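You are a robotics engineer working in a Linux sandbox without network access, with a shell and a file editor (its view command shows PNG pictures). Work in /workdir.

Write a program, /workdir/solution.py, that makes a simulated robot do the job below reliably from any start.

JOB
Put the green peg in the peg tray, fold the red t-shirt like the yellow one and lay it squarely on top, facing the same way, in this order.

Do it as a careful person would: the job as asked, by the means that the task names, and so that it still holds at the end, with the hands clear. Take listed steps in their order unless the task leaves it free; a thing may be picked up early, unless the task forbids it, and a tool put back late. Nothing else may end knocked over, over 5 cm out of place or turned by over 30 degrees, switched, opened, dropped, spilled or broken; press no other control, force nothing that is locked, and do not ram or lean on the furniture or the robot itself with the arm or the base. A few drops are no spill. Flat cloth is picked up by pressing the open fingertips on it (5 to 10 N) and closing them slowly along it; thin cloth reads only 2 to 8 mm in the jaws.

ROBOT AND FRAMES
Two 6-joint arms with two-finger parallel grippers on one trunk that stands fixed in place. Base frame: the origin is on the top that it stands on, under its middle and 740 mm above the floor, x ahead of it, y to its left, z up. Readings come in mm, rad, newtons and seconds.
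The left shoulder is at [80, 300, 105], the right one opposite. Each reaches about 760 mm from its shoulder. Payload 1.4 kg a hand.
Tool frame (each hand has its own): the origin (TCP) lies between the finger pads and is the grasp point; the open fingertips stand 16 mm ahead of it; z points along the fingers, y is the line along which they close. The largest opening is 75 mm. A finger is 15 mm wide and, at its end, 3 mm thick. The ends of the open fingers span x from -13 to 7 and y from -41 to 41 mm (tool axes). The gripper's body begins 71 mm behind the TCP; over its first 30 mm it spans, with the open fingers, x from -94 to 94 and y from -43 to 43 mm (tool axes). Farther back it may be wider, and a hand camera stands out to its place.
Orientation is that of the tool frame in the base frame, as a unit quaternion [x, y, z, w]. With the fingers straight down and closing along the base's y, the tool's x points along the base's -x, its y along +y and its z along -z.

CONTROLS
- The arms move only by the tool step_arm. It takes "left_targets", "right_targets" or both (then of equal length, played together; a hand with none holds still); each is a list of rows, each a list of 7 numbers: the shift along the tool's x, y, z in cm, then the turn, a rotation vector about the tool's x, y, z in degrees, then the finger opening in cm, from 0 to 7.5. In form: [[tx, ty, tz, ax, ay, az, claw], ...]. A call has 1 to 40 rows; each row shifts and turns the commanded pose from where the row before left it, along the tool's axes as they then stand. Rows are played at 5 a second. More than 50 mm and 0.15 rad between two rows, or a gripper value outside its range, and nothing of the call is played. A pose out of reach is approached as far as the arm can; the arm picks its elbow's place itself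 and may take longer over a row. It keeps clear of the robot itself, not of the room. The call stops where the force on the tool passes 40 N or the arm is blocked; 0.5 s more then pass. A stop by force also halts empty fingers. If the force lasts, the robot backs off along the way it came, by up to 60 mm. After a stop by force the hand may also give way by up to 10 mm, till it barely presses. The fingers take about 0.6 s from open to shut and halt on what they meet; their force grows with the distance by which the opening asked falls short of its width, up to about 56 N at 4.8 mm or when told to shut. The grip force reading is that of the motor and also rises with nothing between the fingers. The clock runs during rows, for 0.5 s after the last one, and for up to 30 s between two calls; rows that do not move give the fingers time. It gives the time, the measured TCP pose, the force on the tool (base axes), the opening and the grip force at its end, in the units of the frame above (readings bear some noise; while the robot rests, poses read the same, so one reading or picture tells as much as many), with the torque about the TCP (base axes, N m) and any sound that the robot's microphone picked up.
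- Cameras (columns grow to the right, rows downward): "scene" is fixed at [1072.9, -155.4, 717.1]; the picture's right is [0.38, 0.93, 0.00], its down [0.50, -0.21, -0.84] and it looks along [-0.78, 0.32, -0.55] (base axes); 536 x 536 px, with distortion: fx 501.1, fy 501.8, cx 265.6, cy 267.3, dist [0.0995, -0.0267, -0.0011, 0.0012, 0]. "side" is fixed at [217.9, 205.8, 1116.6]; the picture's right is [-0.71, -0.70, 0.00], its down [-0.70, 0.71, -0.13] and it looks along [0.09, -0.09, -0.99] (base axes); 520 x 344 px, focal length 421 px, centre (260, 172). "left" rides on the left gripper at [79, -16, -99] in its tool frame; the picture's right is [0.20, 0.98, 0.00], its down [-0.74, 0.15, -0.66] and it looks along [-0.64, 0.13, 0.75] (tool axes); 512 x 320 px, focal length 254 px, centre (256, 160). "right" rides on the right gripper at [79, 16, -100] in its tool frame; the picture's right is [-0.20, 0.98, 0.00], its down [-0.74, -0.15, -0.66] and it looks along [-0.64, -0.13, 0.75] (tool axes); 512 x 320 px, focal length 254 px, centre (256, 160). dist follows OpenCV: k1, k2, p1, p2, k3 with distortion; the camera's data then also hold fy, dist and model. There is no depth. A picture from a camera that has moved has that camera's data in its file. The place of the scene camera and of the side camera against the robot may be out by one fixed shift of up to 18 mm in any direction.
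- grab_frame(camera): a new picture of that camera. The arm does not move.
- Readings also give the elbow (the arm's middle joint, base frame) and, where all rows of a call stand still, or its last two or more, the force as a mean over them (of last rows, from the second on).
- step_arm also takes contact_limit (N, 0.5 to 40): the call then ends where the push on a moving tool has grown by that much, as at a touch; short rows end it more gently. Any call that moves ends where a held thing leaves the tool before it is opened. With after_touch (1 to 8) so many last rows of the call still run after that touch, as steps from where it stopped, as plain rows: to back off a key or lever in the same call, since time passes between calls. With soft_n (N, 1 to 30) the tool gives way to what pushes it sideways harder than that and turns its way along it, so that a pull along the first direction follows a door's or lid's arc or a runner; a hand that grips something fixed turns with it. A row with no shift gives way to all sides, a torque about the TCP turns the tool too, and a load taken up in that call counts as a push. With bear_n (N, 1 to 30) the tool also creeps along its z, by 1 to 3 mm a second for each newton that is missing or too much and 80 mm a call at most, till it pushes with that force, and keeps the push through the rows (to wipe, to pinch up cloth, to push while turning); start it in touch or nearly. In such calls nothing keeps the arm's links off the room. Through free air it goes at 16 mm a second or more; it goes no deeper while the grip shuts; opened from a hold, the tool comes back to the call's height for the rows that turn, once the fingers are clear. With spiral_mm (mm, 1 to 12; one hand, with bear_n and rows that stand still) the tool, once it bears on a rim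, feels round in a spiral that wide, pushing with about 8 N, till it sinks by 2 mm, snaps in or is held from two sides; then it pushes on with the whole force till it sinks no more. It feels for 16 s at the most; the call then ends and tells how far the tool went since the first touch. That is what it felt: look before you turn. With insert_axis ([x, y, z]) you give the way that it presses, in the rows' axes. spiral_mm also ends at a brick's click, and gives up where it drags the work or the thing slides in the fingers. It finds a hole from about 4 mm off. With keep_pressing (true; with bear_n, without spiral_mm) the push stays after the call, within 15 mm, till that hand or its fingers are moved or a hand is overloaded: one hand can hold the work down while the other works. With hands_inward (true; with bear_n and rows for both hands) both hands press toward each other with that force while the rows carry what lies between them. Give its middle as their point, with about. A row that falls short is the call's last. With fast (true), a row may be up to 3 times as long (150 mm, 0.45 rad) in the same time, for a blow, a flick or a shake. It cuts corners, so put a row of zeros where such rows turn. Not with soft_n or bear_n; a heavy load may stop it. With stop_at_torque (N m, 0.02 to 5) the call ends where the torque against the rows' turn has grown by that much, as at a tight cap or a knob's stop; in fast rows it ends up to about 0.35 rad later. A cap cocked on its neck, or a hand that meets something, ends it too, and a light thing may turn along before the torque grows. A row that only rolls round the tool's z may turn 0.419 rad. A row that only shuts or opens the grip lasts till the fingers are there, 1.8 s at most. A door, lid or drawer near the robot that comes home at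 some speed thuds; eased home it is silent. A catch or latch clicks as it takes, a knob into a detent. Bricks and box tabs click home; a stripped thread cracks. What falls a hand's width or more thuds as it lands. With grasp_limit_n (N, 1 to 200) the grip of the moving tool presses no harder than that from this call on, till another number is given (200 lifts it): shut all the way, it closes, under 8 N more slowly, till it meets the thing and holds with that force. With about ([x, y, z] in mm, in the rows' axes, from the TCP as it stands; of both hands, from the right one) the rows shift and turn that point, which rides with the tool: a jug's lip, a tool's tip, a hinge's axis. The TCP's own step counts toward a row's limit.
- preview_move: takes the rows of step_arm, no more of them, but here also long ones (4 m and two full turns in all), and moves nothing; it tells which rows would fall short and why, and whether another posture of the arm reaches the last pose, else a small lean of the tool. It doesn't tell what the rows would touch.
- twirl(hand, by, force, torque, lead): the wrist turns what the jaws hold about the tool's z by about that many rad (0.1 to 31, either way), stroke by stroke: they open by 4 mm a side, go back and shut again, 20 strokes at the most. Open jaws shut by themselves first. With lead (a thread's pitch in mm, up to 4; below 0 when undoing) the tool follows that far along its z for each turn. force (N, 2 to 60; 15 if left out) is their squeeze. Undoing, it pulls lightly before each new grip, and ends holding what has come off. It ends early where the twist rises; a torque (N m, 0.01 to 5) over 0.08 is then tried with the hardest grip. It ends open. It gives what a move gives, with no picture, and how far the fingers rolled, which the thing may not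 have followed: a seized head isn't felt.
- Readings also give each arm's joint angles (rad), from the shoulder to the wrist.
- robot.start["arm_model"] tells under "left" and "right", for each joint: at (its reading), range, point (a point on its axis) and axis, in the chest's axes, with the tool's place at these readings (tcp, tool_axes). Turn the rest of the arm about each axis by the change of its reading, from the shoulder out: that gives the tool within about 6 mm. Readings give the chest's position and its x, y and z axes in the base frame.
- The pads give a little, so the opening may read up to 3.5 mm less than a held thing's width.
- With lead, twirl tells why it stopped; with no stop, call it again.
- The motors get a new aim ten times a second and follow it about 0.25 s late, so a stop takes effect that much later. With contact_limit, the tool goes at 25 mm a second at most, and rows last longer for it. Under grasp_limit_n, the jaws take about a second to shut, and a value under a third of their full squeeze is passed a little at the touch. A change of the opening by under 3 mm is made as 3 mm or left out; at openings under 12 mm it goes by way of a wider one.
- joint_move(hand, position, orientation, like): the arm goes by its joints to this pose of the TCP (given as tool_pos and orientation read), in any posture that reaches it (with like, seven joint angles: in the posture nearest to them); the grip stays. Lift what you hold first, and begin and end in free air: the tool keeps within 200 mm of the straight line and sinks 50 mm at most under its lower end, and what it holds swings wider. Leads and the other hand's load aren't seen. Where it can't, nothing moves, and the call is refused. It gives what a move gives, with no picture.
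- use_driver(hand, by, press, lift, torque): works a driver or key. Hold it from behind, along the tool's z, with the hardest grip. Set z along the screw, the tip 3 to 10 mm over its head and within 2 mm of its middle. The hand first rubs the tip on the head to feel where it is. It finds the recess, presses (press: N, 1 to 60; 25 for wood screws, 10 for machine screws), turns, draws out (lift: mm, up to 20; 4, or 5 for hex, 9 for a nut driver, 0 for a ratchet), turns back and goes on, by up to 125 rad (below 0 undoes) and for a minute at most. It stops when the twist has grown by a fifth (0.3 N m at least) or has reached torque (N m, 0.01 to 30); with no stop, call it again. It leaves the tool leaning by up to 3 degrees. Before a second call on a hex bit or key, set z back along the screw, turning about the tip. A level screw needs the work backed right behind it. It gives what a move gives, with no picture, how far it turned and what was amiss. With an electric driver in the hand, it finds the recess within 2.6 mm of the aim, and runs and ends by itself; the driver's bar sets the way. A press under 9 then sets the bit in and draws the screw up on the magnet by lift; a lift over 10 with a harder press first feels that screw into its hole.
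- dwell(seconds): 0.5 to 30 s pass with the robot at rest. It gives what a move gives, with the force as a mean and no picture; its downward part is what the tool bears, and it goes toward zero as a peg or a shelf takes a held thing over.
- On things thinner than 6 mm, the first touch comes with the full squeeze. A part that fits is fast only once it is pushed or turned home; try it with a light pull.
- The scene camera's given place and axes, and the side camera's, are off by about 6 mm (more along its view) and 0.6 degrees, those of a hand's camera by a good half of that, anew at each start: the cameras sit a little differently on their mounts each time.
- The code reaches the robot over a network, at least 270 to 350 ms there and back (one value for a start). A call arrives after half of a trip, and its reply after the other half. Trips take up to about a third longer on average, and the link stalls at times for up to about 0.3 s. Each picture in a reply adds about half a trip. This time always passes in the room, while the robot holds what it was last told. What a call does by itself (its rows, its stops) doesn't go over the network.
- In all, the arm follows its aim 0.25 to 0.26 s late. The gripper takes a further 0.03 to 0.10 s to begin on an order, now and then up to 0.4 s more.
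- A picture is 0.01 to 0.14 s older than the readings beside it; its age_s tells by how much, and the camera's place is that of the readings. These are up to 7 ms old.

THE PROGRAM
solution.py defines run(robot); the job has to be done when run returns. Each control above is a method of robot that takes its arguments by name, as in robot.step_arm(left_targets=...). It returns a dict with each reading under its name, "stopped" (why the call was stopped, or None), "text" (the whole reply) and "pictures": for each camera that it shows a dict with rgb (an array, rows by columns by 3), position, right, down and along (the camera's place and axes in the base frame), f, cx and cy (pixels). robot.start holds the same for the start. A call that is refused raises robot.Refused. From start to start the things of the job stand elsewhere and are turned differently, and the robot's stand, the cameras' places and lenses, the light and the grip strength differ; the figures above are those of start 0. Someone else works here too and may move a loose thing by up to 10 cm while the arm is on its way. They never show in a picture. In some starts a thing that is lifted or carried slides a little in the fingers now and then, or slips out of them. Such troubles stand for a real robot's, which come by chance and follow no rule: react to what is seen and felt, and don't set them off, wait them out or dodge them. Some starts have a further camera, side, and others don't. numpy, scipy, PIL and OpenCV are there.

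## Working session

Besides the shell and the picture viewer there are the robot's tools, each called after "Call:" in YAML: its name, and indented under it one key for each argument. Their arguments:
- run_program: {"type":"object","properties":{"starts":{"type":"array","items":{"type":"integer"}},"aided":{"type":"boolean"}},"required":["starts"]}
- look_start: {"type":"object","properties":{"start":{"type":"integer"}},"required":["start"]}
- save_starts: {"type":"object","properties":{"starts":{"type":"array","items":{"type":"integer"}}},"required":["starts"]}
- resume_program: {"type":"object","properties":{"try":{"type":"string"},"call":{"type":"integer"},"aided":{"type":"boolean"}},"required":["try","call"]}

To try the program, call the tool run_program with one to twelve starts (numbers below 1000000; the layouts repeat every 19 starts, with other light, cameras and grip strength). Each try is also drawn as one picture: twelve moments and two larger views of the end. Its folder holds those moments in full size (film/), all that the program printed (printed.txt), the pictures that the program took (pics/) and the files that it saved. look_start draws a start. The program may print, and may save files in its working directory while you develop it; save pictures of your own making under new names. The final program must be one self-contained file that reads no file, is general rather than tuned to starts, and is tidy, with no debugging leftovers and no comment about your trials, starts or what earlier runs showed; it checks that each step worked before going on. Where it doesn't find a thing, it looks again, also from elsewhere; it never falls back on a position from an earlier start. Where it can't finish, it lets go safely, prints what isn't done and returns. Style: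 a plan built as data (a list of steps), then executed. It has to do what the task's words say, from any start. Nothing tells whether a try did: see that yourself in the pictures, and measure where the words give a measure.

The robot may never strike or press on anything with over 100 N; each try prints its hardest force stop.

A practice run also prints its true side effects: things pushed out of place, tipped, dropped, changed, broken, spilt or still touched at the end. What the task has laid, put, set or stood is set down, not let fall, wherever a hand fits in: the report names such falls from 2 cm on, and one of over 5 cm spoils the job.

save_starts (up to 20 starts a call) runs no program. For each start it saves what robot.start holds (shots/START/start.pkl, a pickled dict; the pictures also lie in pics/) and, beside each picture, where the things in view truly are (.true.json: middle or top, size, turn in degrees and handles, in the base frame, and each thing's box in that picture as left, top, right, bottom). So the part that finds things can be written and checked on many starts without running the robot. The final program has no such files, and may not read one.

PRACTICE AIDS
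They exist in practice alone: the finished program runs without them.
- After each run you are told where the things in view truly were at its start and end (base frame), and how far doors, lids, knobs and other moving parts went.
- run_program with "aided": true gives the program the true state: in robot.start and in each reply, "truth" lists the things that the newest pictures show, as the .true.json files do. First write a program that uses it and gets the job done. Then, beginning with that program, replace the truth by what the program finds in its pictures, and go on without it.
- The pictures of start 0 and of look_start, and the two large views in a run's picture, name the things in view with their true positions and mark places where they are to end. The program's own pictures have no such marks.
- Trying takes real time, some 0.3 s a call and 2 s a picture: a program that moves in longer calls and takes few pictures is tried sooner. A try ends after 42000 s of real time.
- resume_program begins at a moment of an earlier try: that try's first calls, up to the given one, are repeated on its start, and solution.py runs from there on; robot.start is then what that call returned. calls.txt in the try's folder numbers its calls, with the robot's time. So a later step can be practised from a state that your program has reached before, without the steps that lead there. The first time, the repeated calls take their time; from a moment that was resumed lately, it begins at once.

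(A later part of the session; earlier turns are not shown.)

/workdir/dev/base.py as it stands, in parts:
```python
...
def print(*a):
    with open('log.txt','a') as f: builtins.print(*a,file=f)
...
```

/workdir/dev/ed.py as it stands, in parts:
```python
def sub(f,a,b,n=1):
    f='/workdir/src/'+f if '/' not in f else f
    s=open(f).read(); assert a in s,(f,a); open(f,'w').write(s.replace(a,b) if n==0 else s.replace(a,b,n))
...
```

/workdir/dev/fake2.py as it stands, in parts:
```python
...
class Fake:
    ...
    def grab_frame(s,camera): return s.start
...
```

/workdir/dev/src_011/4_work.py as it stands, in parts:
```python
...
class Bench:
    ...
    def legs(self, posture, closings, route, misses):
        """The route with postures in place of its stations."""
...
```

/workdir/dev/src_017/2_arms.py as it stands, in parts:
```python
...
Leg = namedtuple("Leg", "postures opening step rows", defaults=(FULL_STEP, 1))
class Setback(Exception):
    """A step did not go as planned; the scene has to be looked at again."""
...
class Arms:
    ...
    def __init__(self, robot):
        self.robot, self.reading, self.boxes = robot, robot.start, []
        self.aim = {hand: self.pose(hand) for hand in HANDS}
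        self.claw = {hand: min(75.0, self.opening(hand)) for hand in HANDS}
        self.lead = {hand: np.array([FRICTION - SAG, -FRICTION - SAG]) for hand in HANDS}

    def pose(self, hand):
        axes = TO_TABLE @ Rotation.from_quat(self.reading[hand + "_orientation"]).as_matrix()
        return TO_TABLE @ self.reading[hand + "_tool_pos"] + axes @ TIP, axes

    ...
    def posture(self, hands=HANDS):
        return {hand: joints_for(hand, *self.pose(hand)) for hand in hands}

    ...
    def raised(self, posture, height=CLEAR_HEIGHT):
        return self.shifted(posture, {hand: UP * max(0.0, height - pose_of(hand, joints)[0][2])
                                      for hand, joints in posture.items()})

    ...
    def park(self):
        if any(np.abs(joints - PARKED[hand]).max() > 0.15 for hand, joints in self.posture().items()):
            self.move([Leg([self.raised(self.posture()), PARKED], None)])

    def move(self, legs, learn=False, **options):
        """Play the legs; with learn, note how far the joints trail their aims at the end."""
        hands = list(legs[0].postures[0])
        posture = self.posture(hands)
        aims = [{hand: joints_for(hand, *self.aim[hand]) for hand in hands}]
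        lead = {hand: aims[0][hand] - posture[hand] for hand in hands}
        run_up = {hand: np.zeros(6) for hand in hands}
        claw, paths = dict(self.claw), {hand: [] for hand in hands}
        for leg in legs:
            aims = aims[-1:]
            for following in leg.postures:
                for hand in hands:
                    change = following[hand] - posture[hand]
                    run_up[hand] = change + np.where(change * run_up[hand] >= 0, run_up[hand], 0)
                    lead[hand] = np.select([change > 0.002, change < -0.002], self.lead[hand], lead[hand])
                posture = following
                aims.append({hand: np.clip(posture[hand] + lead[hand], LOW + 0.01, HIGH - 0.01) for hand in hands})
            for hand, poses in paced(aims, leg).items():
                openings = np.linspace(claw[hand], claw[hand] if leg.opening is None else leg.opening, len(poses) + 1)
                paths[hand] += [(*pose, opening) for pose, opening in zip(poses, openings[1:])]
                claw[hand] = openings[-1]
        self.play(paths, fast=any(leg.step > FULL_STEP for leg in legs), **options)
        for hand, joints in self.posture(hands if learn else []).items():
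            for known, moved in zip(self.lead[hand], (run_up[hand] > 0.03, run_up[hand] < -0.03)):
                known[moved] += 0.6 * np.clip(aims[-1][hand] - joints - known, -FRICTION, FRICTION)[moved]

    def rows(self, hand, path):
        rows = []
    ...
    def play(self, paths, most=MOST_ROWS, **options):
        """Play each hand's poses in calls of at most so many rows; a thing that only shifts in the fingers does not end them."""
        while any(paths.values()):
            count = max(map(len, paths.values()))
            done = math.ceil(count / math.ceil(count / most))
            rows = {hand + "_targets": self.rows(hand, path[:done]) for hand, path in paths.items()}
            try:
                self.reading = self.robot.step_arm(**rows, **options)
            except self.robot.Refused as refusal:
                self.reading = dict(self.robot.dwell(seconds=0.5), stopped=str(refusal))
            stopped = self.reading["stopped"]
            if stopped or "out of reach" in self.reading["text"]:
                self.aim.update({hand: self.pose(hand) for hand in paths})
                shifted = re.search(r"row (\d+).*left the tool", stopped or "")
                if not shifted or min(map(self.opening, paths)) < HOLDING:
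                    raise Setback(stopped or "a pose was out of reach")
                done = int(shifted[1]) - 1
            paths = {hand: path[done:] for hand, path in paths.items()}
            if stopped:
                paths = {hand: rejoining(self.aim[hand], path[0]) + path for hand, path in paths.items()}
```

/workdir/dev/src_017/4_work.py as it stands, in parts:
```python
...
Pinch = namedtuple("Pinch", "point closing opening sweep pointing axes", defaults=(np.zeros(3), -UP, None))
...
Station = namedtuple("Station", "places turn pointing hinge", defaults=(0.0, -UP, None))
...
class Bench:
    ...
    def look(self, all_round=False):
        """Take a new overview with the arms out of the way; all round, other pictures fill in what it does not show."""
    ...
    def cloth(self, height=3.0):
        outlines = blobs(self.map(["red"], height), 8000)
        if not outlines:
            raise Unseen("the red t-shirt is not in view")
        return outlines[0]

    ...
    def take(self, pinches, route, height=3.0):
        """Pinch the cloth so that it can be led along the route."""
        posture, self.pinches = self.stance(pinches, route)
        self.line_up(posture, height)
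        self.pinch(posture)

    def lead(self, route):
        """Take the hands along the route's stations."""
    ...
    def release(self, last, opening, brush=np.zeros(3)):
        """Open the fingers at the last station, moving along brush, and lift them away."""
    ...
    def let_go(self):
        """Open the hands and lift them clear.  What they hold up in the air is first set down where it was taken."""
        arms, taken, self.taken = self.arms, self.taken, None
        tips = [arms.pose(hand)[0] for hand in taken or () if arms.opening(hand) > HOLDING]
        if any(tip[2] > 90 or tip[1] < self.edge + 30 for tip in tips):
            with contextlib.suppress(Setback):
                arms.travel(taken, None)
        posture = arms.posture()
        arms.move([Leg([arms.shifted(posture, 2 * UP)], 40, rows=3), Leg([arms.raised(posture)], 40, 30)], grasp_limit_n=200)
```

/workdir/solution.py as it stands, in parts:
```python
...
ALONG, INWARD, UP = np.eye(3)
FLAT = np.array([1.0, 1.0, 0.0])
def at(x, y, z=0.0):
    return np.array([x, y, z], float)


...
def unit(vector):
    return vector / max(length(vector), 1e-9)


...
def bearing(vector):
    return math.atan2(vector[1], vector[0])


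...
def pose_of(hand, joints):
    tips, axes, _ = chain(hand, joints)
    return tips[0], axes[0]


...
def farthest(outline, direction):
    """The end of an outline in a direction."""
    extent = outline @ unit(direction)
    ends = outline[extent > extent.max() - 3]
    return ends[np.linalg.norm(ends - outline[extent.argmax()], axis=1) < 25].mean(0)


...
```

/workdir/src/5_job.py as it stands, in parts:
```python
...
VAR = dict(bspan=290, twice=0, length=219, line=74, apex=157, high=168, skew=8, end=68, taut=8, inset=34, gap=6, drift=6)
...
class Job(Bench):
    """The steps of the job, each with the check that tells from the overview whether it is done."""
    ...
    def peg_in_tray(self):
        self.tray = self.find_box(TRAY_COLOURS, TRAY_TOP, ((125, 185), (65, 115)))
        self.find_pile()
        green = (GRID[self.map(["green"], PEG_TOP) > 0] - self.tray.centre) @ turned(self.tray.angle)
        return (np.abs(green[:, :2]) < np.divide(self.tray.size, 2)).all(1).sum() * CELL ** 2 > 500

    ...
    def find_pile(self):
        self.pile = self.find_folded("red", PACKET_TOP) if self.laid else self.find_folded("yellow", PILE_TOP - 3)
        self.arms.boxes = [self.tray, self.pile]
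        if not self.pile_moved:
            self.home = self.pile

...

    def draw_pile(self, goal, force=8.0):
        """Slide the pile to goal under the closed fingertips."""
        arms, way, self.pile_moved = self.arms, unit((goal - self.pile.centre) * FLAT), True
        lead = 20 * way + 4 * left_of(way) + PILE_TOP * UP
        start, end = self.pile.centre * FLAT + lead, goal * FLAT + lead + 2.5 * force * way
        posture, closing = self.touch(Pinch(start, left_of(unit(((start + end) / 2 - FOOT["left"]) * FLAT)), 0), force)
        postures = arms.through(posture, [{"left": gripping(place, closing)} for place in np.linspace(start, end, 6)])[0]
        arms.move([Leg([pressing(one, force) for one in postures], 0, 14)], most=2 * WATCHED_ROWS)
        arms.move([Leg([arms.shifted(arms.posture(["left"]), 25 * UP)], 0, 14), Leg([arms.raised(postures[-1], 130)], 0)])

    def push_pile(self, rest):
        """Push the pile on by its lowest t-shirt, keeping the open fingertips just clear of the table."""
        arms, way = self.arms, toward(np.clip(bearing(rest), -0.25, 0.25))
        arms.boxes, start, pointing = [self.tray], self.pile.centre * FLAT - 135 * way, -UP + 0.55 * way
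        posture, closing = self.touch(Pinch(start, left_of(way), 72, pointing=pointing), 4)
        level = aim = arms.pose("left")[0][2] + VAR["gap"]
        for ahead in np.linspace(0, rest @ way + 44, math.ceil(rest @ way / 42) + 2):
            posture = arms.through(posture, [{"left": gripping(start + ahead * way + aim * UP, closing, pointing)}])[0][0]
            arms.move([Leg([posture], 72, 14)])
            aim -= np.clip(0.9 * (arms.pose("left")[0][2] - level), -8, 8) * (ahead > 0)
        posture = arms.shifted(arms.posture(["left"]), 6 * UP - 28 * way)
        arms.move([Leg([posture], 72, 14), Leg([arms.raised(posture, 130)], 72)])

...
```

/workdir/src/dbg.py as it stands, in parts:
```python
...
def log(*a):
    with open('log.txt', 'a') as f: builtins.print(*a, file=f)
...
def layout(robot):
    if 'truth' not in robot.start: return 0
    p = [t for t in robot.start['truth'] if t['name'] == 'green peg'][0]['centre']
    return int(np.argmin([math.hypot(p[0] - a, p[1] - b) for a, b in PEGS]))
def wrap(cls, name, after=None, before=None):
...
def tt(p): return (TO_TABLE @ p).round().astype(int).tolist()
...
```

View /workdir/dev/o.png

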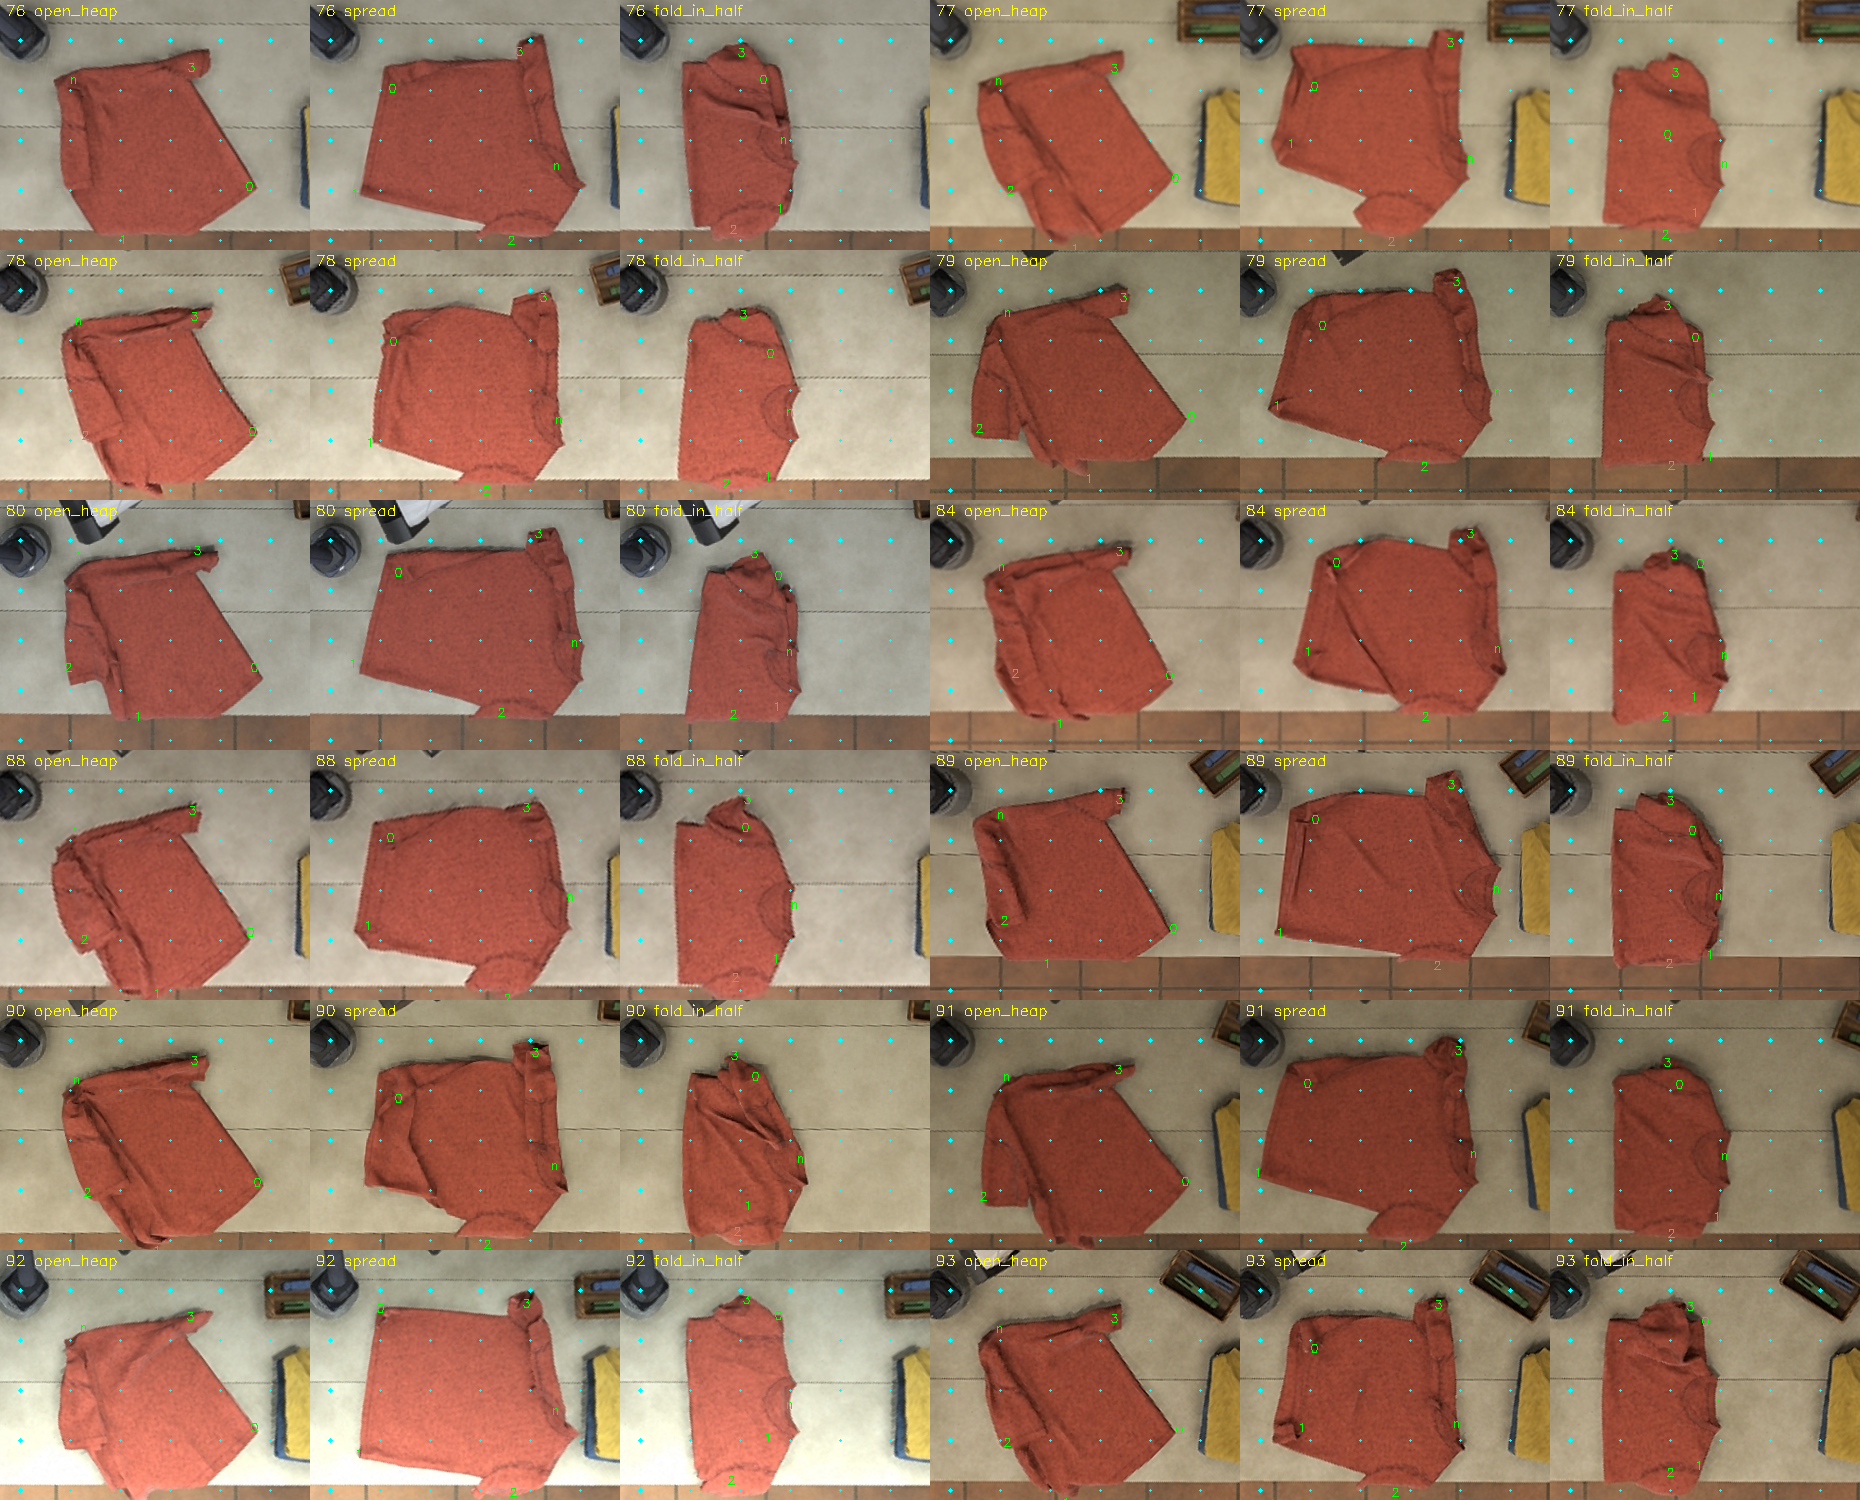

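```bash
cd /workdir
python3 - <<'EOF'
import sys; sys.path.insert(0,'dev')
from ed import *
sub('2_arms.py',"""        self.robot, self.reading, self.boxes = robot, robot.start, []
""","""        self.robot, self.reading, self.boxes, self.astray = robot, robot.start, [], set()
""")
sub('2_arms.py','''        """Play the legs; with learn, note how far the joints trail their aims at the end."""''','''        """Play the legs.  With learn, they end in free air: note how far the joints trail their aims there.

        After a call that broke off, that tells where the aim has got to instead.
        """''')
sub('2_arms.py',"""        for hand, joints in self.posture(hands if learn else []).items():
            for known""","""        for hand, joints in self.posture(hands if learn else []).items():
            if hand in self.astray:
                self.aim[hand], self.astray = pose_of(hand, joints + lead[hand]), self.astray - {hand}
                continue
            for known""")
sub('2_arms.py',"""                    raise Setback(stopped or "a pose was out of reach")""","""                    self.astray |= set(paths)
                    raise Setback(stopped or "a pose was out of reach")""")
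sub('4_work.py',"Leg([arms.raised(posture)], 40, 30)], grasp_limit_n=200)","Leg([arms.raised(posture)], 40, 30)],\n                  learn=True, grasp_limit_n=200)")
sub('5_job.py',"self.pile.centre * FLAT - 135 * way, -UP + 0.55 * way","self.pile.centre * FLAT - 135 * way, -UP + VAR['lean'] * way")
sub('5_job.py',"gap=6,","gap=5, lean=0.18, force=8,")
sub('5_job.py',"""    def draw_pile(self, goal, force=8.0):
        \"\"\"Slide the pile to goal under the closed fingertips.\"\"\"
""","""    def draw_pile(self, goal):
        \"\"\"Slide the pile to goal under the closed fingertips.\"\"\"
        force = VAR["force"]
""")
EOF
cat > dev/r19.py <<'EOF'
def slabs(job, what):
    for cam in ('side', 'scene'):
        r = job.robot.grab_frame(camera=cam)
        T = {t['name']: t for t in r['truth'] if 'centre' in t}
        if 'folded yellow t-shirt' in T and 'folded blue t-shirt' in T: break
    p, R = job.arms.pose('left')
    log('SLAB', what, [(n[7:-8], tt(T[n]['centre']), T[n]['yaw'] + 45) for n in ('folded yellow t-shirt', 'folded blue t-shirt') if n in T], 'tip', p, 'line', round(math.degrees(bearing(R[:, 1])) % 180), 'tilt', round(math.degrees(math.acos(-R[2, 2]))), 'F', np.array(job.arms.reading['left_wrist_force']))
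def run(robot):
    n = layout(robot); job = Job(robot); job.look()
    try: job.peg_in_tray()
    except Setback: job.look(True); job.peg_in_tray()
    outline = job.cloth(14); c = outline.mean(0); arms = job.arms
    spot = farthest(outline, at(1, -0.2)); spot = spot + 30 * unit(c - spot)
    pin = {'left': Pinch(spot + UP, ALONG, 55)}
    route = [Leg([Station({'left': spot + 60 * UP}), Station({'left': at(200, -250, 120)}), Station({'left': at(60, -260, 80)}), Station({'left': at(20, -260, 30)})], 0)]
    job.take(pin, route, 14); job.lead(route); job.release(route[0].postures[-1], 50)
    variants = [dict(lean=0.18, gap=5, force=8), dict(lean=0.0, gap=5, force=12), dict(lean=0.18, gap=1, force=12), dict(lean=0.32, gap=3, force=16)]
    state = dict(on=False, k=0)
    def watch(s, r, legs, **k):
        if state['on'] and len(legs) == 1:
            state['k'] += 1
            if state['k'] % 2: slabs(job, 'pushing')
    wrap(Arms, 'move', watch)
    home = job.home
    for k in range(4):
        VAR.update(variants[(k + n) % 4]); log('CYCLE', (k + n) % 4, variants[(k + n) % 4])
        try:
            job.look(); slabs(job, 'before')
            try: job.find_pile()
            except Setback: job.look(True); job.find_pile()
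            job.draw_pile(at(412, job.edge + 160)); job.look(); slabs(job, 'fetched'); job.find_pile()
            state.update(on=True, k=0)
            job.push_pile((home.centre - job.pile.centre) * FLAT); state['on'] = False
            arms.park(); slabs(job, 'pushed')
        except Setback as e:
            log('SETBACK', e); state['on'] = False; job.let_go()
EOF
src/mk.sh src/dbg.py dev/r19.py; python3 -c "import ast;ast.parse(open('solution.py').read())"
```

```text
(no output)
```

Call:
run_program:
  starts: [0,2,3,4,5,7,8,9,11,12,13,14]
  aided: true

```text
start 0: the program ran to its end; ended at 240 s after 125 calls; force stops 0; side effects: wj pile was pushed out of place; wj pile was pushed out of place; picture: runs/019_start0/film.png
truly, at the start (base frame, mm): green peg middle [252.0, -82.0, 8.0], turned 65.0 degrees; peg tray top [421.0, 533.0, 5.0], turned 42.0 degrees; red t-shirt middle [318.0, 105.0, 26.0], its own corners (two of the hem, then the upper outer ends) [[306.0, 119.0, 1.0], [310.0, 52.0, 1.0], [313.0, 10.0, 5.0], [293.0, 200.0, 1.0]], the middle of its top edge [266.0, 2.0, 1.0], 24% lying open; folded yellow t-shirt middle [606.0, 292.0, 31.0], turned 46.0 degrees; folded blue t-shirt middle [605.0, 289.0, 10.0], turned 43.0 degrees; peg tray middle [421.0, 533.0, 15.0], turned 42.0 degrees; blue peg middle [410.0, 552.0, 13.0], turned 45.0 degrees
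truly, at the end (base frame, mm): peg tray top [421.0, 533.0, 5.0], turned 42.0 degrees; red t-shirt middle [225.0, -107.0, 28.0], its own corners (two of the hem, then the upper outer ends) [[248.0, -63.0, 70.0], [298.0, -79.0, 8.0], [266.0, -94.0, 4.0], [181.0, 45.0, 9.0]], the middle of its top edge [235.0, -61.0, 11.0], 22% lying open; blue peg middle [410.0, 552.0, 13.0], turned 45.0 degrees; peg tray middle [421.0, 533.0, 15.0], turned 42.0 degrees

start 2: the program ran to its end; ended at 267 s after 141 calls; force stops 0; side effects: wj pile was pushed out of place; wj pile was pushed out of place; picture: runs/019_start2/film.png
truly, at the start (base frame, mm): green peg middle [263.0, -172.0, 8.0], turned -179.0 degrees; peg tray top [401.0, 439.0, 5.0], turned 61.0 degrees; red t-shirt middle [369.0, 138.0, 26.0], its own corners (two of the hem, then the upper outer ends) [[369.0, 157.0, 1.0], [328.0, 104.0, 1.0], [302.0, 70.0, 5.0], [414.0, 226.0, 1.0]], the middle of its top edge [262.0, 95.0, 1.0], 24% lying open; peg tray middle [401.0, 439.0, 15.0], turned 61.0 degrees; blue peg middle [384.0, 454.0, 13.0], turned 64.0 degrees; folded yellow t-shirt middle [663.0, 351.0, 31.0], turned 50.0 degrees; folded blue t-shirt middle [658.0, 347.0, 10.0], turned 47.0 degrees
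truly, at the end (base frame, mm): green peg middle [281.0, -170.0, 8.0], turned 178.0 degrees; peg tray top [392.0, 445.0, 5.0], turned 54.0 degrees; red t-shirt middle [280.0, -64.0, 20.0], its own corners (two of the hem, then the upper outer ends) [[381.0, -25.0, 23.0], [317.0, 20.0, 1.0], [276.0, 24.0, 8.0], [206.0, -195.0, 18.0]], the middle of its top edge [224.0, 26.0, 22.0], 29% lying open; blue peg middle [377.0, 462.0, 13.0], turned 57.0 degrees; peg tray middle [392.0, 445.0, 15.0], turned 54.0 degrees

start 3: the program ran to its end; ended at 270 s after 155 calls; force stops 0; side effects: wj pile was pushed out of place; wj pile was pushed out of place; picture: runs/019_start3/film.png
truly, at the start (base frame, mm): green peg middle [315.0, -24.0, 8.0], turned 12.0 degrees; peg tray top [390.0, 568.0, 5.0], turned 9.0 degrees; red t-shirt middle [294.0, 173.0, 26.0], its own corners (two of the hem, then the upper outer ends) [[281.0, 187.0, 1.0], [284.0, 121.0, 1.0], [287.0, 78.0, 5.0], [270.0, 269.0, 1.0]], the middle of its top edge [241.0, 71.0, 1.0], 24% lying open; peg tray middle [390.0, 568.0, 15.0], turned 9.0 degrees; folded yellow t-shirt middle [660.0, 421.0, 31.0], turned 41.0 degrees; folded blue t-shirt middle [661.0, 420.0, 10.0], turned 39.0 degrees; blue peg middle [391.0, 590.0, 13.0], turned 12.0 degrees
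truly, at the end (base frame, mm): green peg middle [264.0, -126.0, 8.0], turned -7.0 degrees; peg tray top [390.0, 568.0, 5.0], turned 9.0 degrees; red t-shirt middle [241.0, -109.0, 27.0], its own corners (two of the hem, then the upper outer ends) [[293.0, -74.0, 59.0], [307.0, -76.0, 2.0], [265.0, -93.0, 1.0], [218.0, -45.0, 32.0]], the middle of its top edge [200.0, -61.0, 5.0], 19% lying open; blue peg middle [391.0, 590.0, 13.0], turned 12.0 degrees; peg tray middle [390.0, 568.0, 15.0], turned 9.0 degrees

start 4: the program ran to its end; ended at 242 s after 134 calls; force stops 0; side effects: wj pile was pushed out of place; picture: runs/019_start4/film.png
truly, at the start (base frame, mm): green peg middle [235.0, -58.0, 8.0], turned 9.0 degrees; peg tray top [349.0, 503.0, 5.0], turned 50.0 degrees; red t-shirt middle [322.0, 81.0, 26.0], its own corners (two of the hem, then the upper outer ends) [[316.0, 99.0, 1.0], [296.0, 35.0, 1.0], [283.0, -5.0, 5.0], [333.0, 179.0, 1.0]], the middle of its top edge [237.0, 4.0, 1.0], 24% lying open; peg tray middle [349.0, 503.0, 15.0], turned 50.0 degrees; folded yellow t-shirt middle [615.0, 364.0, 31.0], turned 46.0 degrees; folded blue t-shirt middle [614.0, 361.0, 10.0], turned 43.0 degrees; blue peg middle [336.0, 521.0, 13.0], turned 53.0 degrees
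truly, at the end (base frame, mm): peg tray top [349.0, 503.0, 5.0], turned 50.0 degrees; red t-shirt middle [251.0, -116.0, 32.0], its own corners (two of the hem, then the upper outer ends) [[302.0, -97.0, 60.0], [307.0, -63.0, 5.0], [269.0, -84.0, 4.0], [242.0, -96.0, 67.0]], the middle of its top edge [218.0, -43.0, 9.0], 18% lying open; blue peg middle [336.0, 521.0, 13.0], turned 53.0 degrees; peg tray middle [349.0, 503.0, 15.0], turned 50.0 degrees

start 5: the program ran to its end; ended at 245 s after 125 calls; force stops 0; side effects: none; picture: runs/019_start5/film.png
truly, at the start (base frame, mm): green peg middle [181.0, -95.0, 8.0], turned 174.0 degrees; peg tray top [321.0, 423.0, 5.0], turned 76.0 degrees; red t-shirt middle [230.0, 71.0, 26.0], its own corners (two of the hem, then the upper outer ends) [[219.0, 87.0, 1.0], [213.0, 20.0, 1.0], [210.0, -22.0, 5.0], [219.0, 169.0, 1.0]], the middle of its top edge [163.0, -23.0, 1.0], 24% lying open; folded yellow t-shirt middle [541.0, 309.0, 31.0], turned 52.0 degrees; folded blue t-shirt middle [536.0, 304.0, 10.0], turned 50.0 degrees; peg tray middle [321.0, 423.0, 15.0], turned 76.0 degrees; blue peg middle [301.0, 433.0, 13.0], turned 79.0 degrees
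truly, at the end (base frame, mm): green peg middle [166.0, -105.0, 8.0], turned 145.0 degrees; peg tray top [321.0, 423.0, 5.0], turned 76.0 degrees; red t-shirt middle [236.0, -144.0, 27.0], its own corners (two of the hem, then the upper outer ends) [[232.0, -74.0, 45.0], [295.0, -126.0, 1.0], [249.0, -125.0, 4.0], [227.0, -8.0, 20.0]], the middle of its top edge [212.0, -93.0, 10.0], 18% lying open; blue peg middle [301.0, 433.0, 13.0], turned 79.0 degrees; peg tray middle [321.0, 423.0, 15.0], turned 76.0 degrees

start 7: the program ran to its end; ended at 263 s after 144 calls; force stops 0; side effects: none; picture: runs/019_start7/film.png
truly, at the start (base frame, mm): green peg middle [225.0, 153.0, 8.0], turned -87.0 degrees; peg tray top [386.0, 538.0, 5.0], turned 30.0 degrees; red t-shirt middle [406.0, 141.0, 26.0], its own corners (two of the hem, then the upper outer ends) [[400.0, 159.0, 1.0], [377.0, 96.0, 1.0], [363.0, 56.0, 5.0], [420.0, 239.0, 1.0]], the middle of its top edge [317.0, 67.0, 1.0], 24% lying open; peg tray middle [386.0, 538.0, 15.0], turned 30.0 degrees; blue peg middle [379.0, 560.0, 13.0], turned 33.0 degrees; folded yellow t-shirt middle [691.0, 381.0, 31.0], turned 52.0 degrees; folded blue t-shirt middle [685.0, 376.0, 10.0], turned 50.0 degrees
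truly, at the end (base frame, mm): green peg middle [225.0, 153.0, 8.0], turned -87.0 degrees; peg tray top [386.0, 538.0, 5.0], turned 30.0 degrees; red t-shirt middle [246.0, -102.0, 28.0], its own corners (two of the hem, then the upper outer ends) [[278.0, -48.0, 41.0], [294.0, -74.0, 1.0], [269.0, -115.0, 1.0], [277.0, -73.0, 51.0]], the middle of its top edge [173.0, -96.0, 2.0], 18% lying open; blue peg middle [379.0, 560.0, 13.0], turned 33.0 degrees; peg tray middle [386.0, 538.0, 15.0], turned 30.0 degrees

start 8: the program ran to its end; ended at 278 s after 155 calls; force stops 0; side effects: wj pile was pushed out of place; wj pile was pushed out of place; picture: runs/019_start8/film.png
truly, at the start (base frame, mm): green peg middle [117.0, 15.0, 8.0], turned 165.0 degrees; peg tray top [410.0, 508.0, 5.0], turned 29.0 degrees; red t-shirt middle [405.0, 144.0, 26.0], its own corners (two of the hem, then the upper outer ends) [[401.0, 162.0, 1.0], [372.0, 102.0, 1.0], [355.0, 63.0, 5.0], [429.0, 240.0, 1.0]], the middle of its top edge [310.0, 79.0, 1.0], 24% lying open; peg tray middle [410.0, 508.0, 15.0], turned 29.0 degrees; blue peg middle [404.0, 530.0, 13.0], turned 32.0 degrees; folded yellow t-shirt middle [672.0, 448.0, 31.0], turned 46.0 degrees; folded blue t-shirt middle [671.0, 445.0, 10.0], turned 43.0 degrees
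truly, at the end (base frame, mm): green peg middle [111.0, 6.0, 8.0], turned 144.0 degrees; peg tray top [410.0, 508.0, 5.0], turned 29.0 degrees; red t-shirt middle [224.0, -147.0, 23.0], its own corners (two of the hem, then the upper outer ends) [[299.0, -181.0, -3.0], [217.0, -94.0, 1.0], [189.0, -66.0, 10.0], [298.0, -200.0, -29.0]], the middle of its top edge [209.0, -46.0, 2.0], 19% lying open; blue peg middle [404.0, 530.0, 13.0], turned 32.0 degrees; peg tray middle [410.0, 508.0, 15.0], turned 29.0 degrees

start 9: the program ran to its end; ended at 254 s after 133 calls; force stops 0; side effects: wj pile was pushed out of place; wj pile was pushed out of place; picture: runs/019_start9/film.png
truly, at the start (base frame, mm): green peg middle [317.0, -69.0, 8.0], turned -4.0 degrees; peg tray top [485.0, 485.0, 5.0], turned 32.0 degrees; red t-shirt middle [353.0, 203.0, 26.0], its own corners (two of the hem, then the upper outer ends) [[342.0, 218.0, 1.0], [336.0, 152.0, 1.0], [334.0, 110.0, 5.0], [341.0, 301.0, 1.0]], the middle of its top edge [287.0, 109.0, 1.0], 24% lying open; peg tray middle [485.0, 485.0, 15.0], turned 32.0 degrees; blue peg middle [477.0, 506.0, 13.0], turned 35.0 degrees; folded yellow t-shirt middle [676.0, 366.0, 31.0], turned 45.0 degrees; folded blue t-shirt middle [675.0, 363.0, 10.0], turned 43.0 degrees
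truly, at the end (base frame, mm): green peg middle [289.0, -128.0, 8.0], turned 8.0 degrees; peg tray top [484.0, 487.0, 5.0], turned 33.0 degrees; red t-shirt middle [238.0, -111.0, 30.0], its own corners (two of the hem, then the upper outer ends) [[300.0, -110.0, 4.0], [264.0, -89.0, 1.0], [205.0, -97.0, 2.0], [321.0, -105.0, 13.0]], the middle of its top edge [140.0, -85.0, 3.0], 18% lying open; blue peg middle [476.0, 508.0, 13.0], turned 36.0 degrees; peg tray middle [484.0, 487.0, 15.0], turned 33.0 degrees

start 11: the program ran to its end; ended at 363 s after 199 calls; force stops 0; side effects: none; picture: runs/019_start11/film.png
truly, at the start (base frame, mm): green peg middle [171.0, 18.0, 8.0], turned -142.0 degrees; peg tray top [388.0, 495.0, 5.0], turned 28.0 degrees; red t-shirt middle [348.0, 209.0, 26.0], its own corners (two of the hem, then the upper outer ends) [[343.0, 227.0, 1.0], [314.0, 167.0, 1.0], [296.0, 129.0, 5.0], [373.0, 304.0, 1.0]], the middle of its top edge [252.0, 145.0, 1.0], 24% lying open; peg tray middle [388.0, 495.0, 15.0], turned 28.0 degrees; blue peg middle [382.0, 516.0, 13.0], turned 31.0 degrees; folded yellow t-shirt middle [666.0, 438.0, 31.0], turned 51.0 degrees; folded blue t-shirt middle [661.0, 433.0, 10.0], turned 49.0 degrees
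truly, at the end (base frame, mm): green peg middle [171.0, 18.0, 8.0], turned -142.0 degrees; peg tray top [388.0, 495.0, 5.0], turned 28.0 degrees; red t-shirt middle [244.0, -106.0, 23.0], its own corners (two of the hem, then the upper outer ends) [[318.0, -142.0, 2.0], [258.0, -50.0, 1.0], [239.0, -13.0, 8.0], [298.0, -198.0, -15.0]], the middle of its top edge [275.0, 17.0, 3.0], 21% lying open; blue peg middle [382.0, 516.0, 13.0], turned 31.0 degrees; peg tray middle [388.0, 495.0, 15.0], turned 28.0 degrees

start 12: the program ran to its end; ended at 247 s after 126 calls; force stops 0; side effects: none; picture: runs/019_start12/film.png
truly, at the start (base frame, mm): green peg middle [165.0, 81.0, 8.0], turned -24.0 degrees; peg tray top [386.0, 547.0, 5.0], turned 71.0 degrees; red t-shirt middle [341.0, 133.0, 26.0], its own corners (two of the hem, then the upper outer ends) [[329.0, 149.0, 1.0], [327.0, 82.0, 1.0], [326.0, 40.0, 5.0], [324.0, 231.0, 1.0]], the middle of its top edge [279.0, 36.0, 1.0], 24% lying open; folded yellow t-shirt middle [608.0, 310.0, 31.0], turned 43.0 degrees; folded blue t-shirt middle [608.0, 308.0, 10.0], turned 41.0 degrees; peg tray middle [386.0, 547.0, 15.0], turned 71.0 degrees; blue peg middle [367.0, 559.0, 13.0], turned 74.0 degrees
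truly, at the end (base frame, mm): green peg middle [165.0, 81.0, 8.0], turned -24.0 degrees; peg tray top [386.0, 547.0, 5.0], turned 71.0 degrees; red t-shirt middle [213.0, -84.0, 25.0], its own corners (two of the hem, then the upper outer ends) [[265.0, -39.0, 30.0], [298.0, -42.0, 2.0], [293.0, -75.0, 1.0], [227.0, 51.0, 11.0]], the middle of its top edge [222.0, -104.0, 4.0], 22% lying open; blue peg middle [367.0, 559.0, 13.0], turned 74.0 degrees; peg tray middle [386.0, 547.0, 15.0], turned 71.0 degrees

start 13: the program ran to its end; ended at 236 s after 124 calls; force stops 0; side effects: none; picture: runs/019_start13/film.png
truly, at the start (base frame, mm): green peg middle [273.0, -64.0, 8.0], turned 25.0 degrees; peg tray top [355.0, 448.0, 5.0], turned 84.0 degrees; red t-shirt middle [330.0, 196.0, 26.0], its own corners (two of the hem, then the upper outer ends) [[318.0, 211.0, 1.0], [320.0, 144.0, 1.0], [323.0, 102.0, 5.0], [306.0, 292.0, 1.0]], the middle of its top edge [276.0, 95.0, 1.0], 24% lying open; folded yellow t-shirt middle [559.0, 319.0, 31.0], turned 43.0 degrees; peg tray middle [355.0, 448.0, 15.0], turned 84.0 degrees; folded blue t-shirt middle [559.0, 318.0, 10.0], turned 41.0 degrees; blue peg middle [334.0, 455.0, 13.0], turned 87.0 degrees
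truly, at the end (base frame, mm): peg tray top [355.0, 448.0, 5.0], turned 84.0 degrees; red t-shirt middle [233.0, -84.0, 33.0], its own corners (two of the hem, then the upper outer ends) [[318.0, -114.0, 28.0], [281.0, -72.0, 2.0], [213.0, -58.0, 1.0], [285.0, 13.0, 1.0]], the middle of its top edge [185.0, -35.0, 4.0], 18% lying open; blue peg middle [334.0, 455.0, 13.0], turned 87.0 degrees; peg tray middle [355.0, 448.0, 15.0], turned 84.0 degrees

start 14: the program ran to its end; ended at 256 s after 136 calls; force stops 0; side effects: wj pile was pushed out of place; wj pile was pushed out of place; picture: runs/019_start14/film.png
truly, at the start (base frame, mm): green peg middle [156.0, -32.0, 8.0], turned -65.0 degrees; peg tray top [375.0, 478.0, 5.0], turned 38.0 degrees; red t-shirt middle [390.0, 152.0, 26.0], its own corners (two of the hem, then the upper outer ends) [[387.0, 170.0, 1.0], [355.0, 111.0, 1.0], [336.0, 74.0, 5.0], [419.0, 246.0, 1.0]], the middle of its top edge [293.0, 91.0, 1.0], 24% lying open; peg tray middle [375.0, 478.0, 15.0], turned 38.0 degrees; blue peg middle [365.0, 498.0, 13.0], turned 41.0 degrees; folded yellow t-shirt middle [643.0, 351.0, 31.0], turned 48.0 degrees; folded blue t-shirt middle [640.0, 348.0, 10.0], turned 45.0 degrees
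truly, at the end (base frame, mm): green peg middle [152.0, -35.0, 8.0], turned -71.0 degrees; peg tray top [375.0, 478.0, 5.0], turned 38.0 degrees; red t-shirt middle [237.0, -115.0, 29.0], its own corners (two of the hem, then the upper outer ends) [[324.0, -138.0, 19.0], [239.0, -77.0, 1.0], [193.0, -67.0, 4.0], [298.0, -156.0, 54.0]], the middle of its top edge [192.0, -14.0, 2.0], 17% lying open; blue peg middle [365.0, 498.0, 13.0], turned 41.0 degrees; peg tray middle [375.0, 478.0, 15.0], turned 38.0 degrees
```

```bash
cd /workdir; cat > dev/t17.py <<'EOF'
"""pile test logs"""
import sys,re,glob,ast
run=sys.argv[1]; verbose=[a for a in sys.argv[2:]]
rows=[]
for d in sorted(glob.glob(f'/workdir/runs/{run}_start*'),key=lambda d:int(d.split('start')[1])):
    s=d.split('start')[1]; cyc=None
    for l in open(d+'/log.txt'):
        if l.startswith('CYCLE'): cyc=dict(s=s,v=int(l.split()[1]),push=[],sb=''); rows.append(cyc)
        elif l.startswith('SETBACK') and cyc: cyc['sb']=l[:70].strip()
        elif l.startswith('SLAB'):
            m=re.match(r'SLAB (\w+) (\[.*\]) tip \[(.*?)\] line (\d+) tilt (\d+) F \[(.*?)\]',l); T={n:(*c[:2],round(a)) for n,c,a in ast.literal_eval(m[2])}
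            x=(T.get('yellow'),T.get('blue'),[round(float(a)) for a in m[3].split()],int(m[4]),int(m[5]),[round(float(a)) for a in m[6].split()])
            if m[1]=='pushing': cyc['push'].append(x)
            else: cyc[m[1]]=x
def rel(x): return '(%4d %4d %3d|%s)'%(*x[0],'%+4d %+4d %+3d'%tuple(a-b for a,b in zip(x[0],x[1])) if x[1] else '      ?      ') if x and x[0] else ' '*28
for c in sorted(rows,key=lambda c:c['v']):
    if verbose and c['s'] not in verbose: continue
    print('v',c['v'],'s%3s'%c['s'],rel(c.get('before')),rel(c.get('fetched')),rel(c.get('pushed')),' '.join('%d/%d/%d'%(p[2][2],p[4],p[5][2]) for p in c['push'][:-1]),c['sb'])
    if verbose:
        for p in c['push']: print('        ',rel(p),p[2:])
EOF
python3 dev/t17.py 019
```

```text
v 0 s  0                                                                                        4/11/-3 4/11/-3 14/11/4 
v 0 s  2                                                                                        37/10/1 35/10/5 36/10/2 36/10/1 
v 0 s  3                                                                                        6/10/-3 8/10/2 8/8/2 7/10/0 
v 0 s  4                                                                                        8/11/-2 11/10/0 10/8/1 12/9/0 
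v 0 s  5                                                                                        4/10/-1 0/10/-1 11/11/0 
v 0 s  7                                                                                        9/11/4 10/10/-3 11/10/0 12/10/-1 10/16/-1 
v 0 s  8                                                                                        3/11/-2 2/9/-2 16/11/3 17/18/10 18/14/13 
v 0 s  9                                                                                        3/9/2 10/8/0 
v 0 s 11                                                                                        28/11/7 32/10/6 33/10/3 33/19/1 32/23/1 
v 0 s 12                                                                                        1/10/0 4/9/0 14/9/1 
v 0 s 13                                                                                        3/10/2 6/10/-3 5/9/-1 
v 0 s 14                                                                                        7/10/3 9/10/1 14/11/0 12/9/0 
v 1 s  0                                                                                        5/1/-2 12/2/3 12/5/8 
v 1 s  2                                                                                        40/1/-1 39/1/1 38/1/1 38/2/1 
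v 1 s  3                                                                                        6/1/-2 7/1/-1 7/1/2 6/1/3 7/1/-1 
v 1 s  4                                                                                        4/1/1 11/1/1 13/3/6 12/5/5 
v 1 s  5                                                                                        -1/1/-3 1/1/-1 4/1/1 
v 1 s  7                                                                                        -1/0/2 6/2/1 9/3/3 10/6/6 10/1/19 
v 1 s  8                                                                                        24/1/0 26/2/-1 23/1/-2 25/1/-2 26/8/1 
v 1 s  9                                                                                        10/1/-1 17/2/3 17/3/5 22/4/5 
v 1 s 11                                                                                        15/0/-1 17/0/0 16/2/1 18/1/2 16/0/2 
v 1 s 12                                                                                        4/1/-3 6/2/-2 5/1/0 
v 1 s 13                                                                                        3/1/-2 9/1/5 9/1/3 
v 1 s 14                                                                                        18/1/-1 21/1/0 21/1/0 19/1/-1 
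v 2 s  0                                                                                        5/11/-1 2/10/2 0/9/2 
v 2 s  2                                                                                        33/11/2 31/11/7 30/10/7 31/17/4 
v 2 s  3                                                                                        4/11/0 3/10/0 2/9/0 4/14/0 4/18/-2 
v 2 s  4                                                                                        10/10/0 11/8/2 10/9/2 10/9/1 
v 2 s  5                                                                                        -1/10/4 -2/10/0 0/10/0 
v 2 s  7                                                                                        8/9/0 9/10/1 7/10/0 9/13/-1 
v 2 s  8                                                                                        24/10/0 23/10/0 23/10/-1 24/10/-1 25/10/-2 
v 2 s  9                                                                                        31/10/-1 31/11/0 31/10/-1 31/15/0 
v 2 s 11                                                                                        3/9/5 6/11/0 6/9/2 5/10/2 5/10/2 
v 2 s 12                                                                                        3/10/-2 2/9/0 2/10/0 
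v 2 s 13                                                                                        3/11/6 4/11/3 2/11/0 
v 2 s 14                                                                                        7/10/-1 6/9/0 8/10/0 8/9/-1 
v 3 s  0                                                                                        17/18/-1 20/18/10 20/18/19 
v 3 s  2                                                                                        32/18/2 33/18/5 29/20/9 30/19/6 30/19/7 
v 3 s  3                                                                                        4/17/3 4/17/-1 10/19/-1 8/18/1 8/17/4 
v 3 s  4                                                                                        20/19/4 25/18/3 25/18/5 26/20/5 
v 3 s  5                                                                                        4/18/0 -1/17/0 2/18/-1 
v 3 s  7                                                                                        12/17/0 11/17/3 13/18/-2 18/18/1 15/17/0 
v 3 s  8                                                                                        21/19/7 22/18/0 20/17/-1 22/17/-1 20/18/-2 22/17/0 
v 3 s  9                                                                                        27/17/0 30/18/3 30/18/2 30/20/4 
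v 3 s 11                                                                                        7/18/0 6/18/0 9/17/-2 7/17/0 8/24/0 
v 3 s 12                                                                                        7/19/-1 6/18/0 6/18/-1 
v 3 s 13                                                                                        6/18/0 4/18/0 5/18/1 
v 3 s 14                                                                                        10/18/0 8/17/-1 10/18/-2 17/17/2 
```

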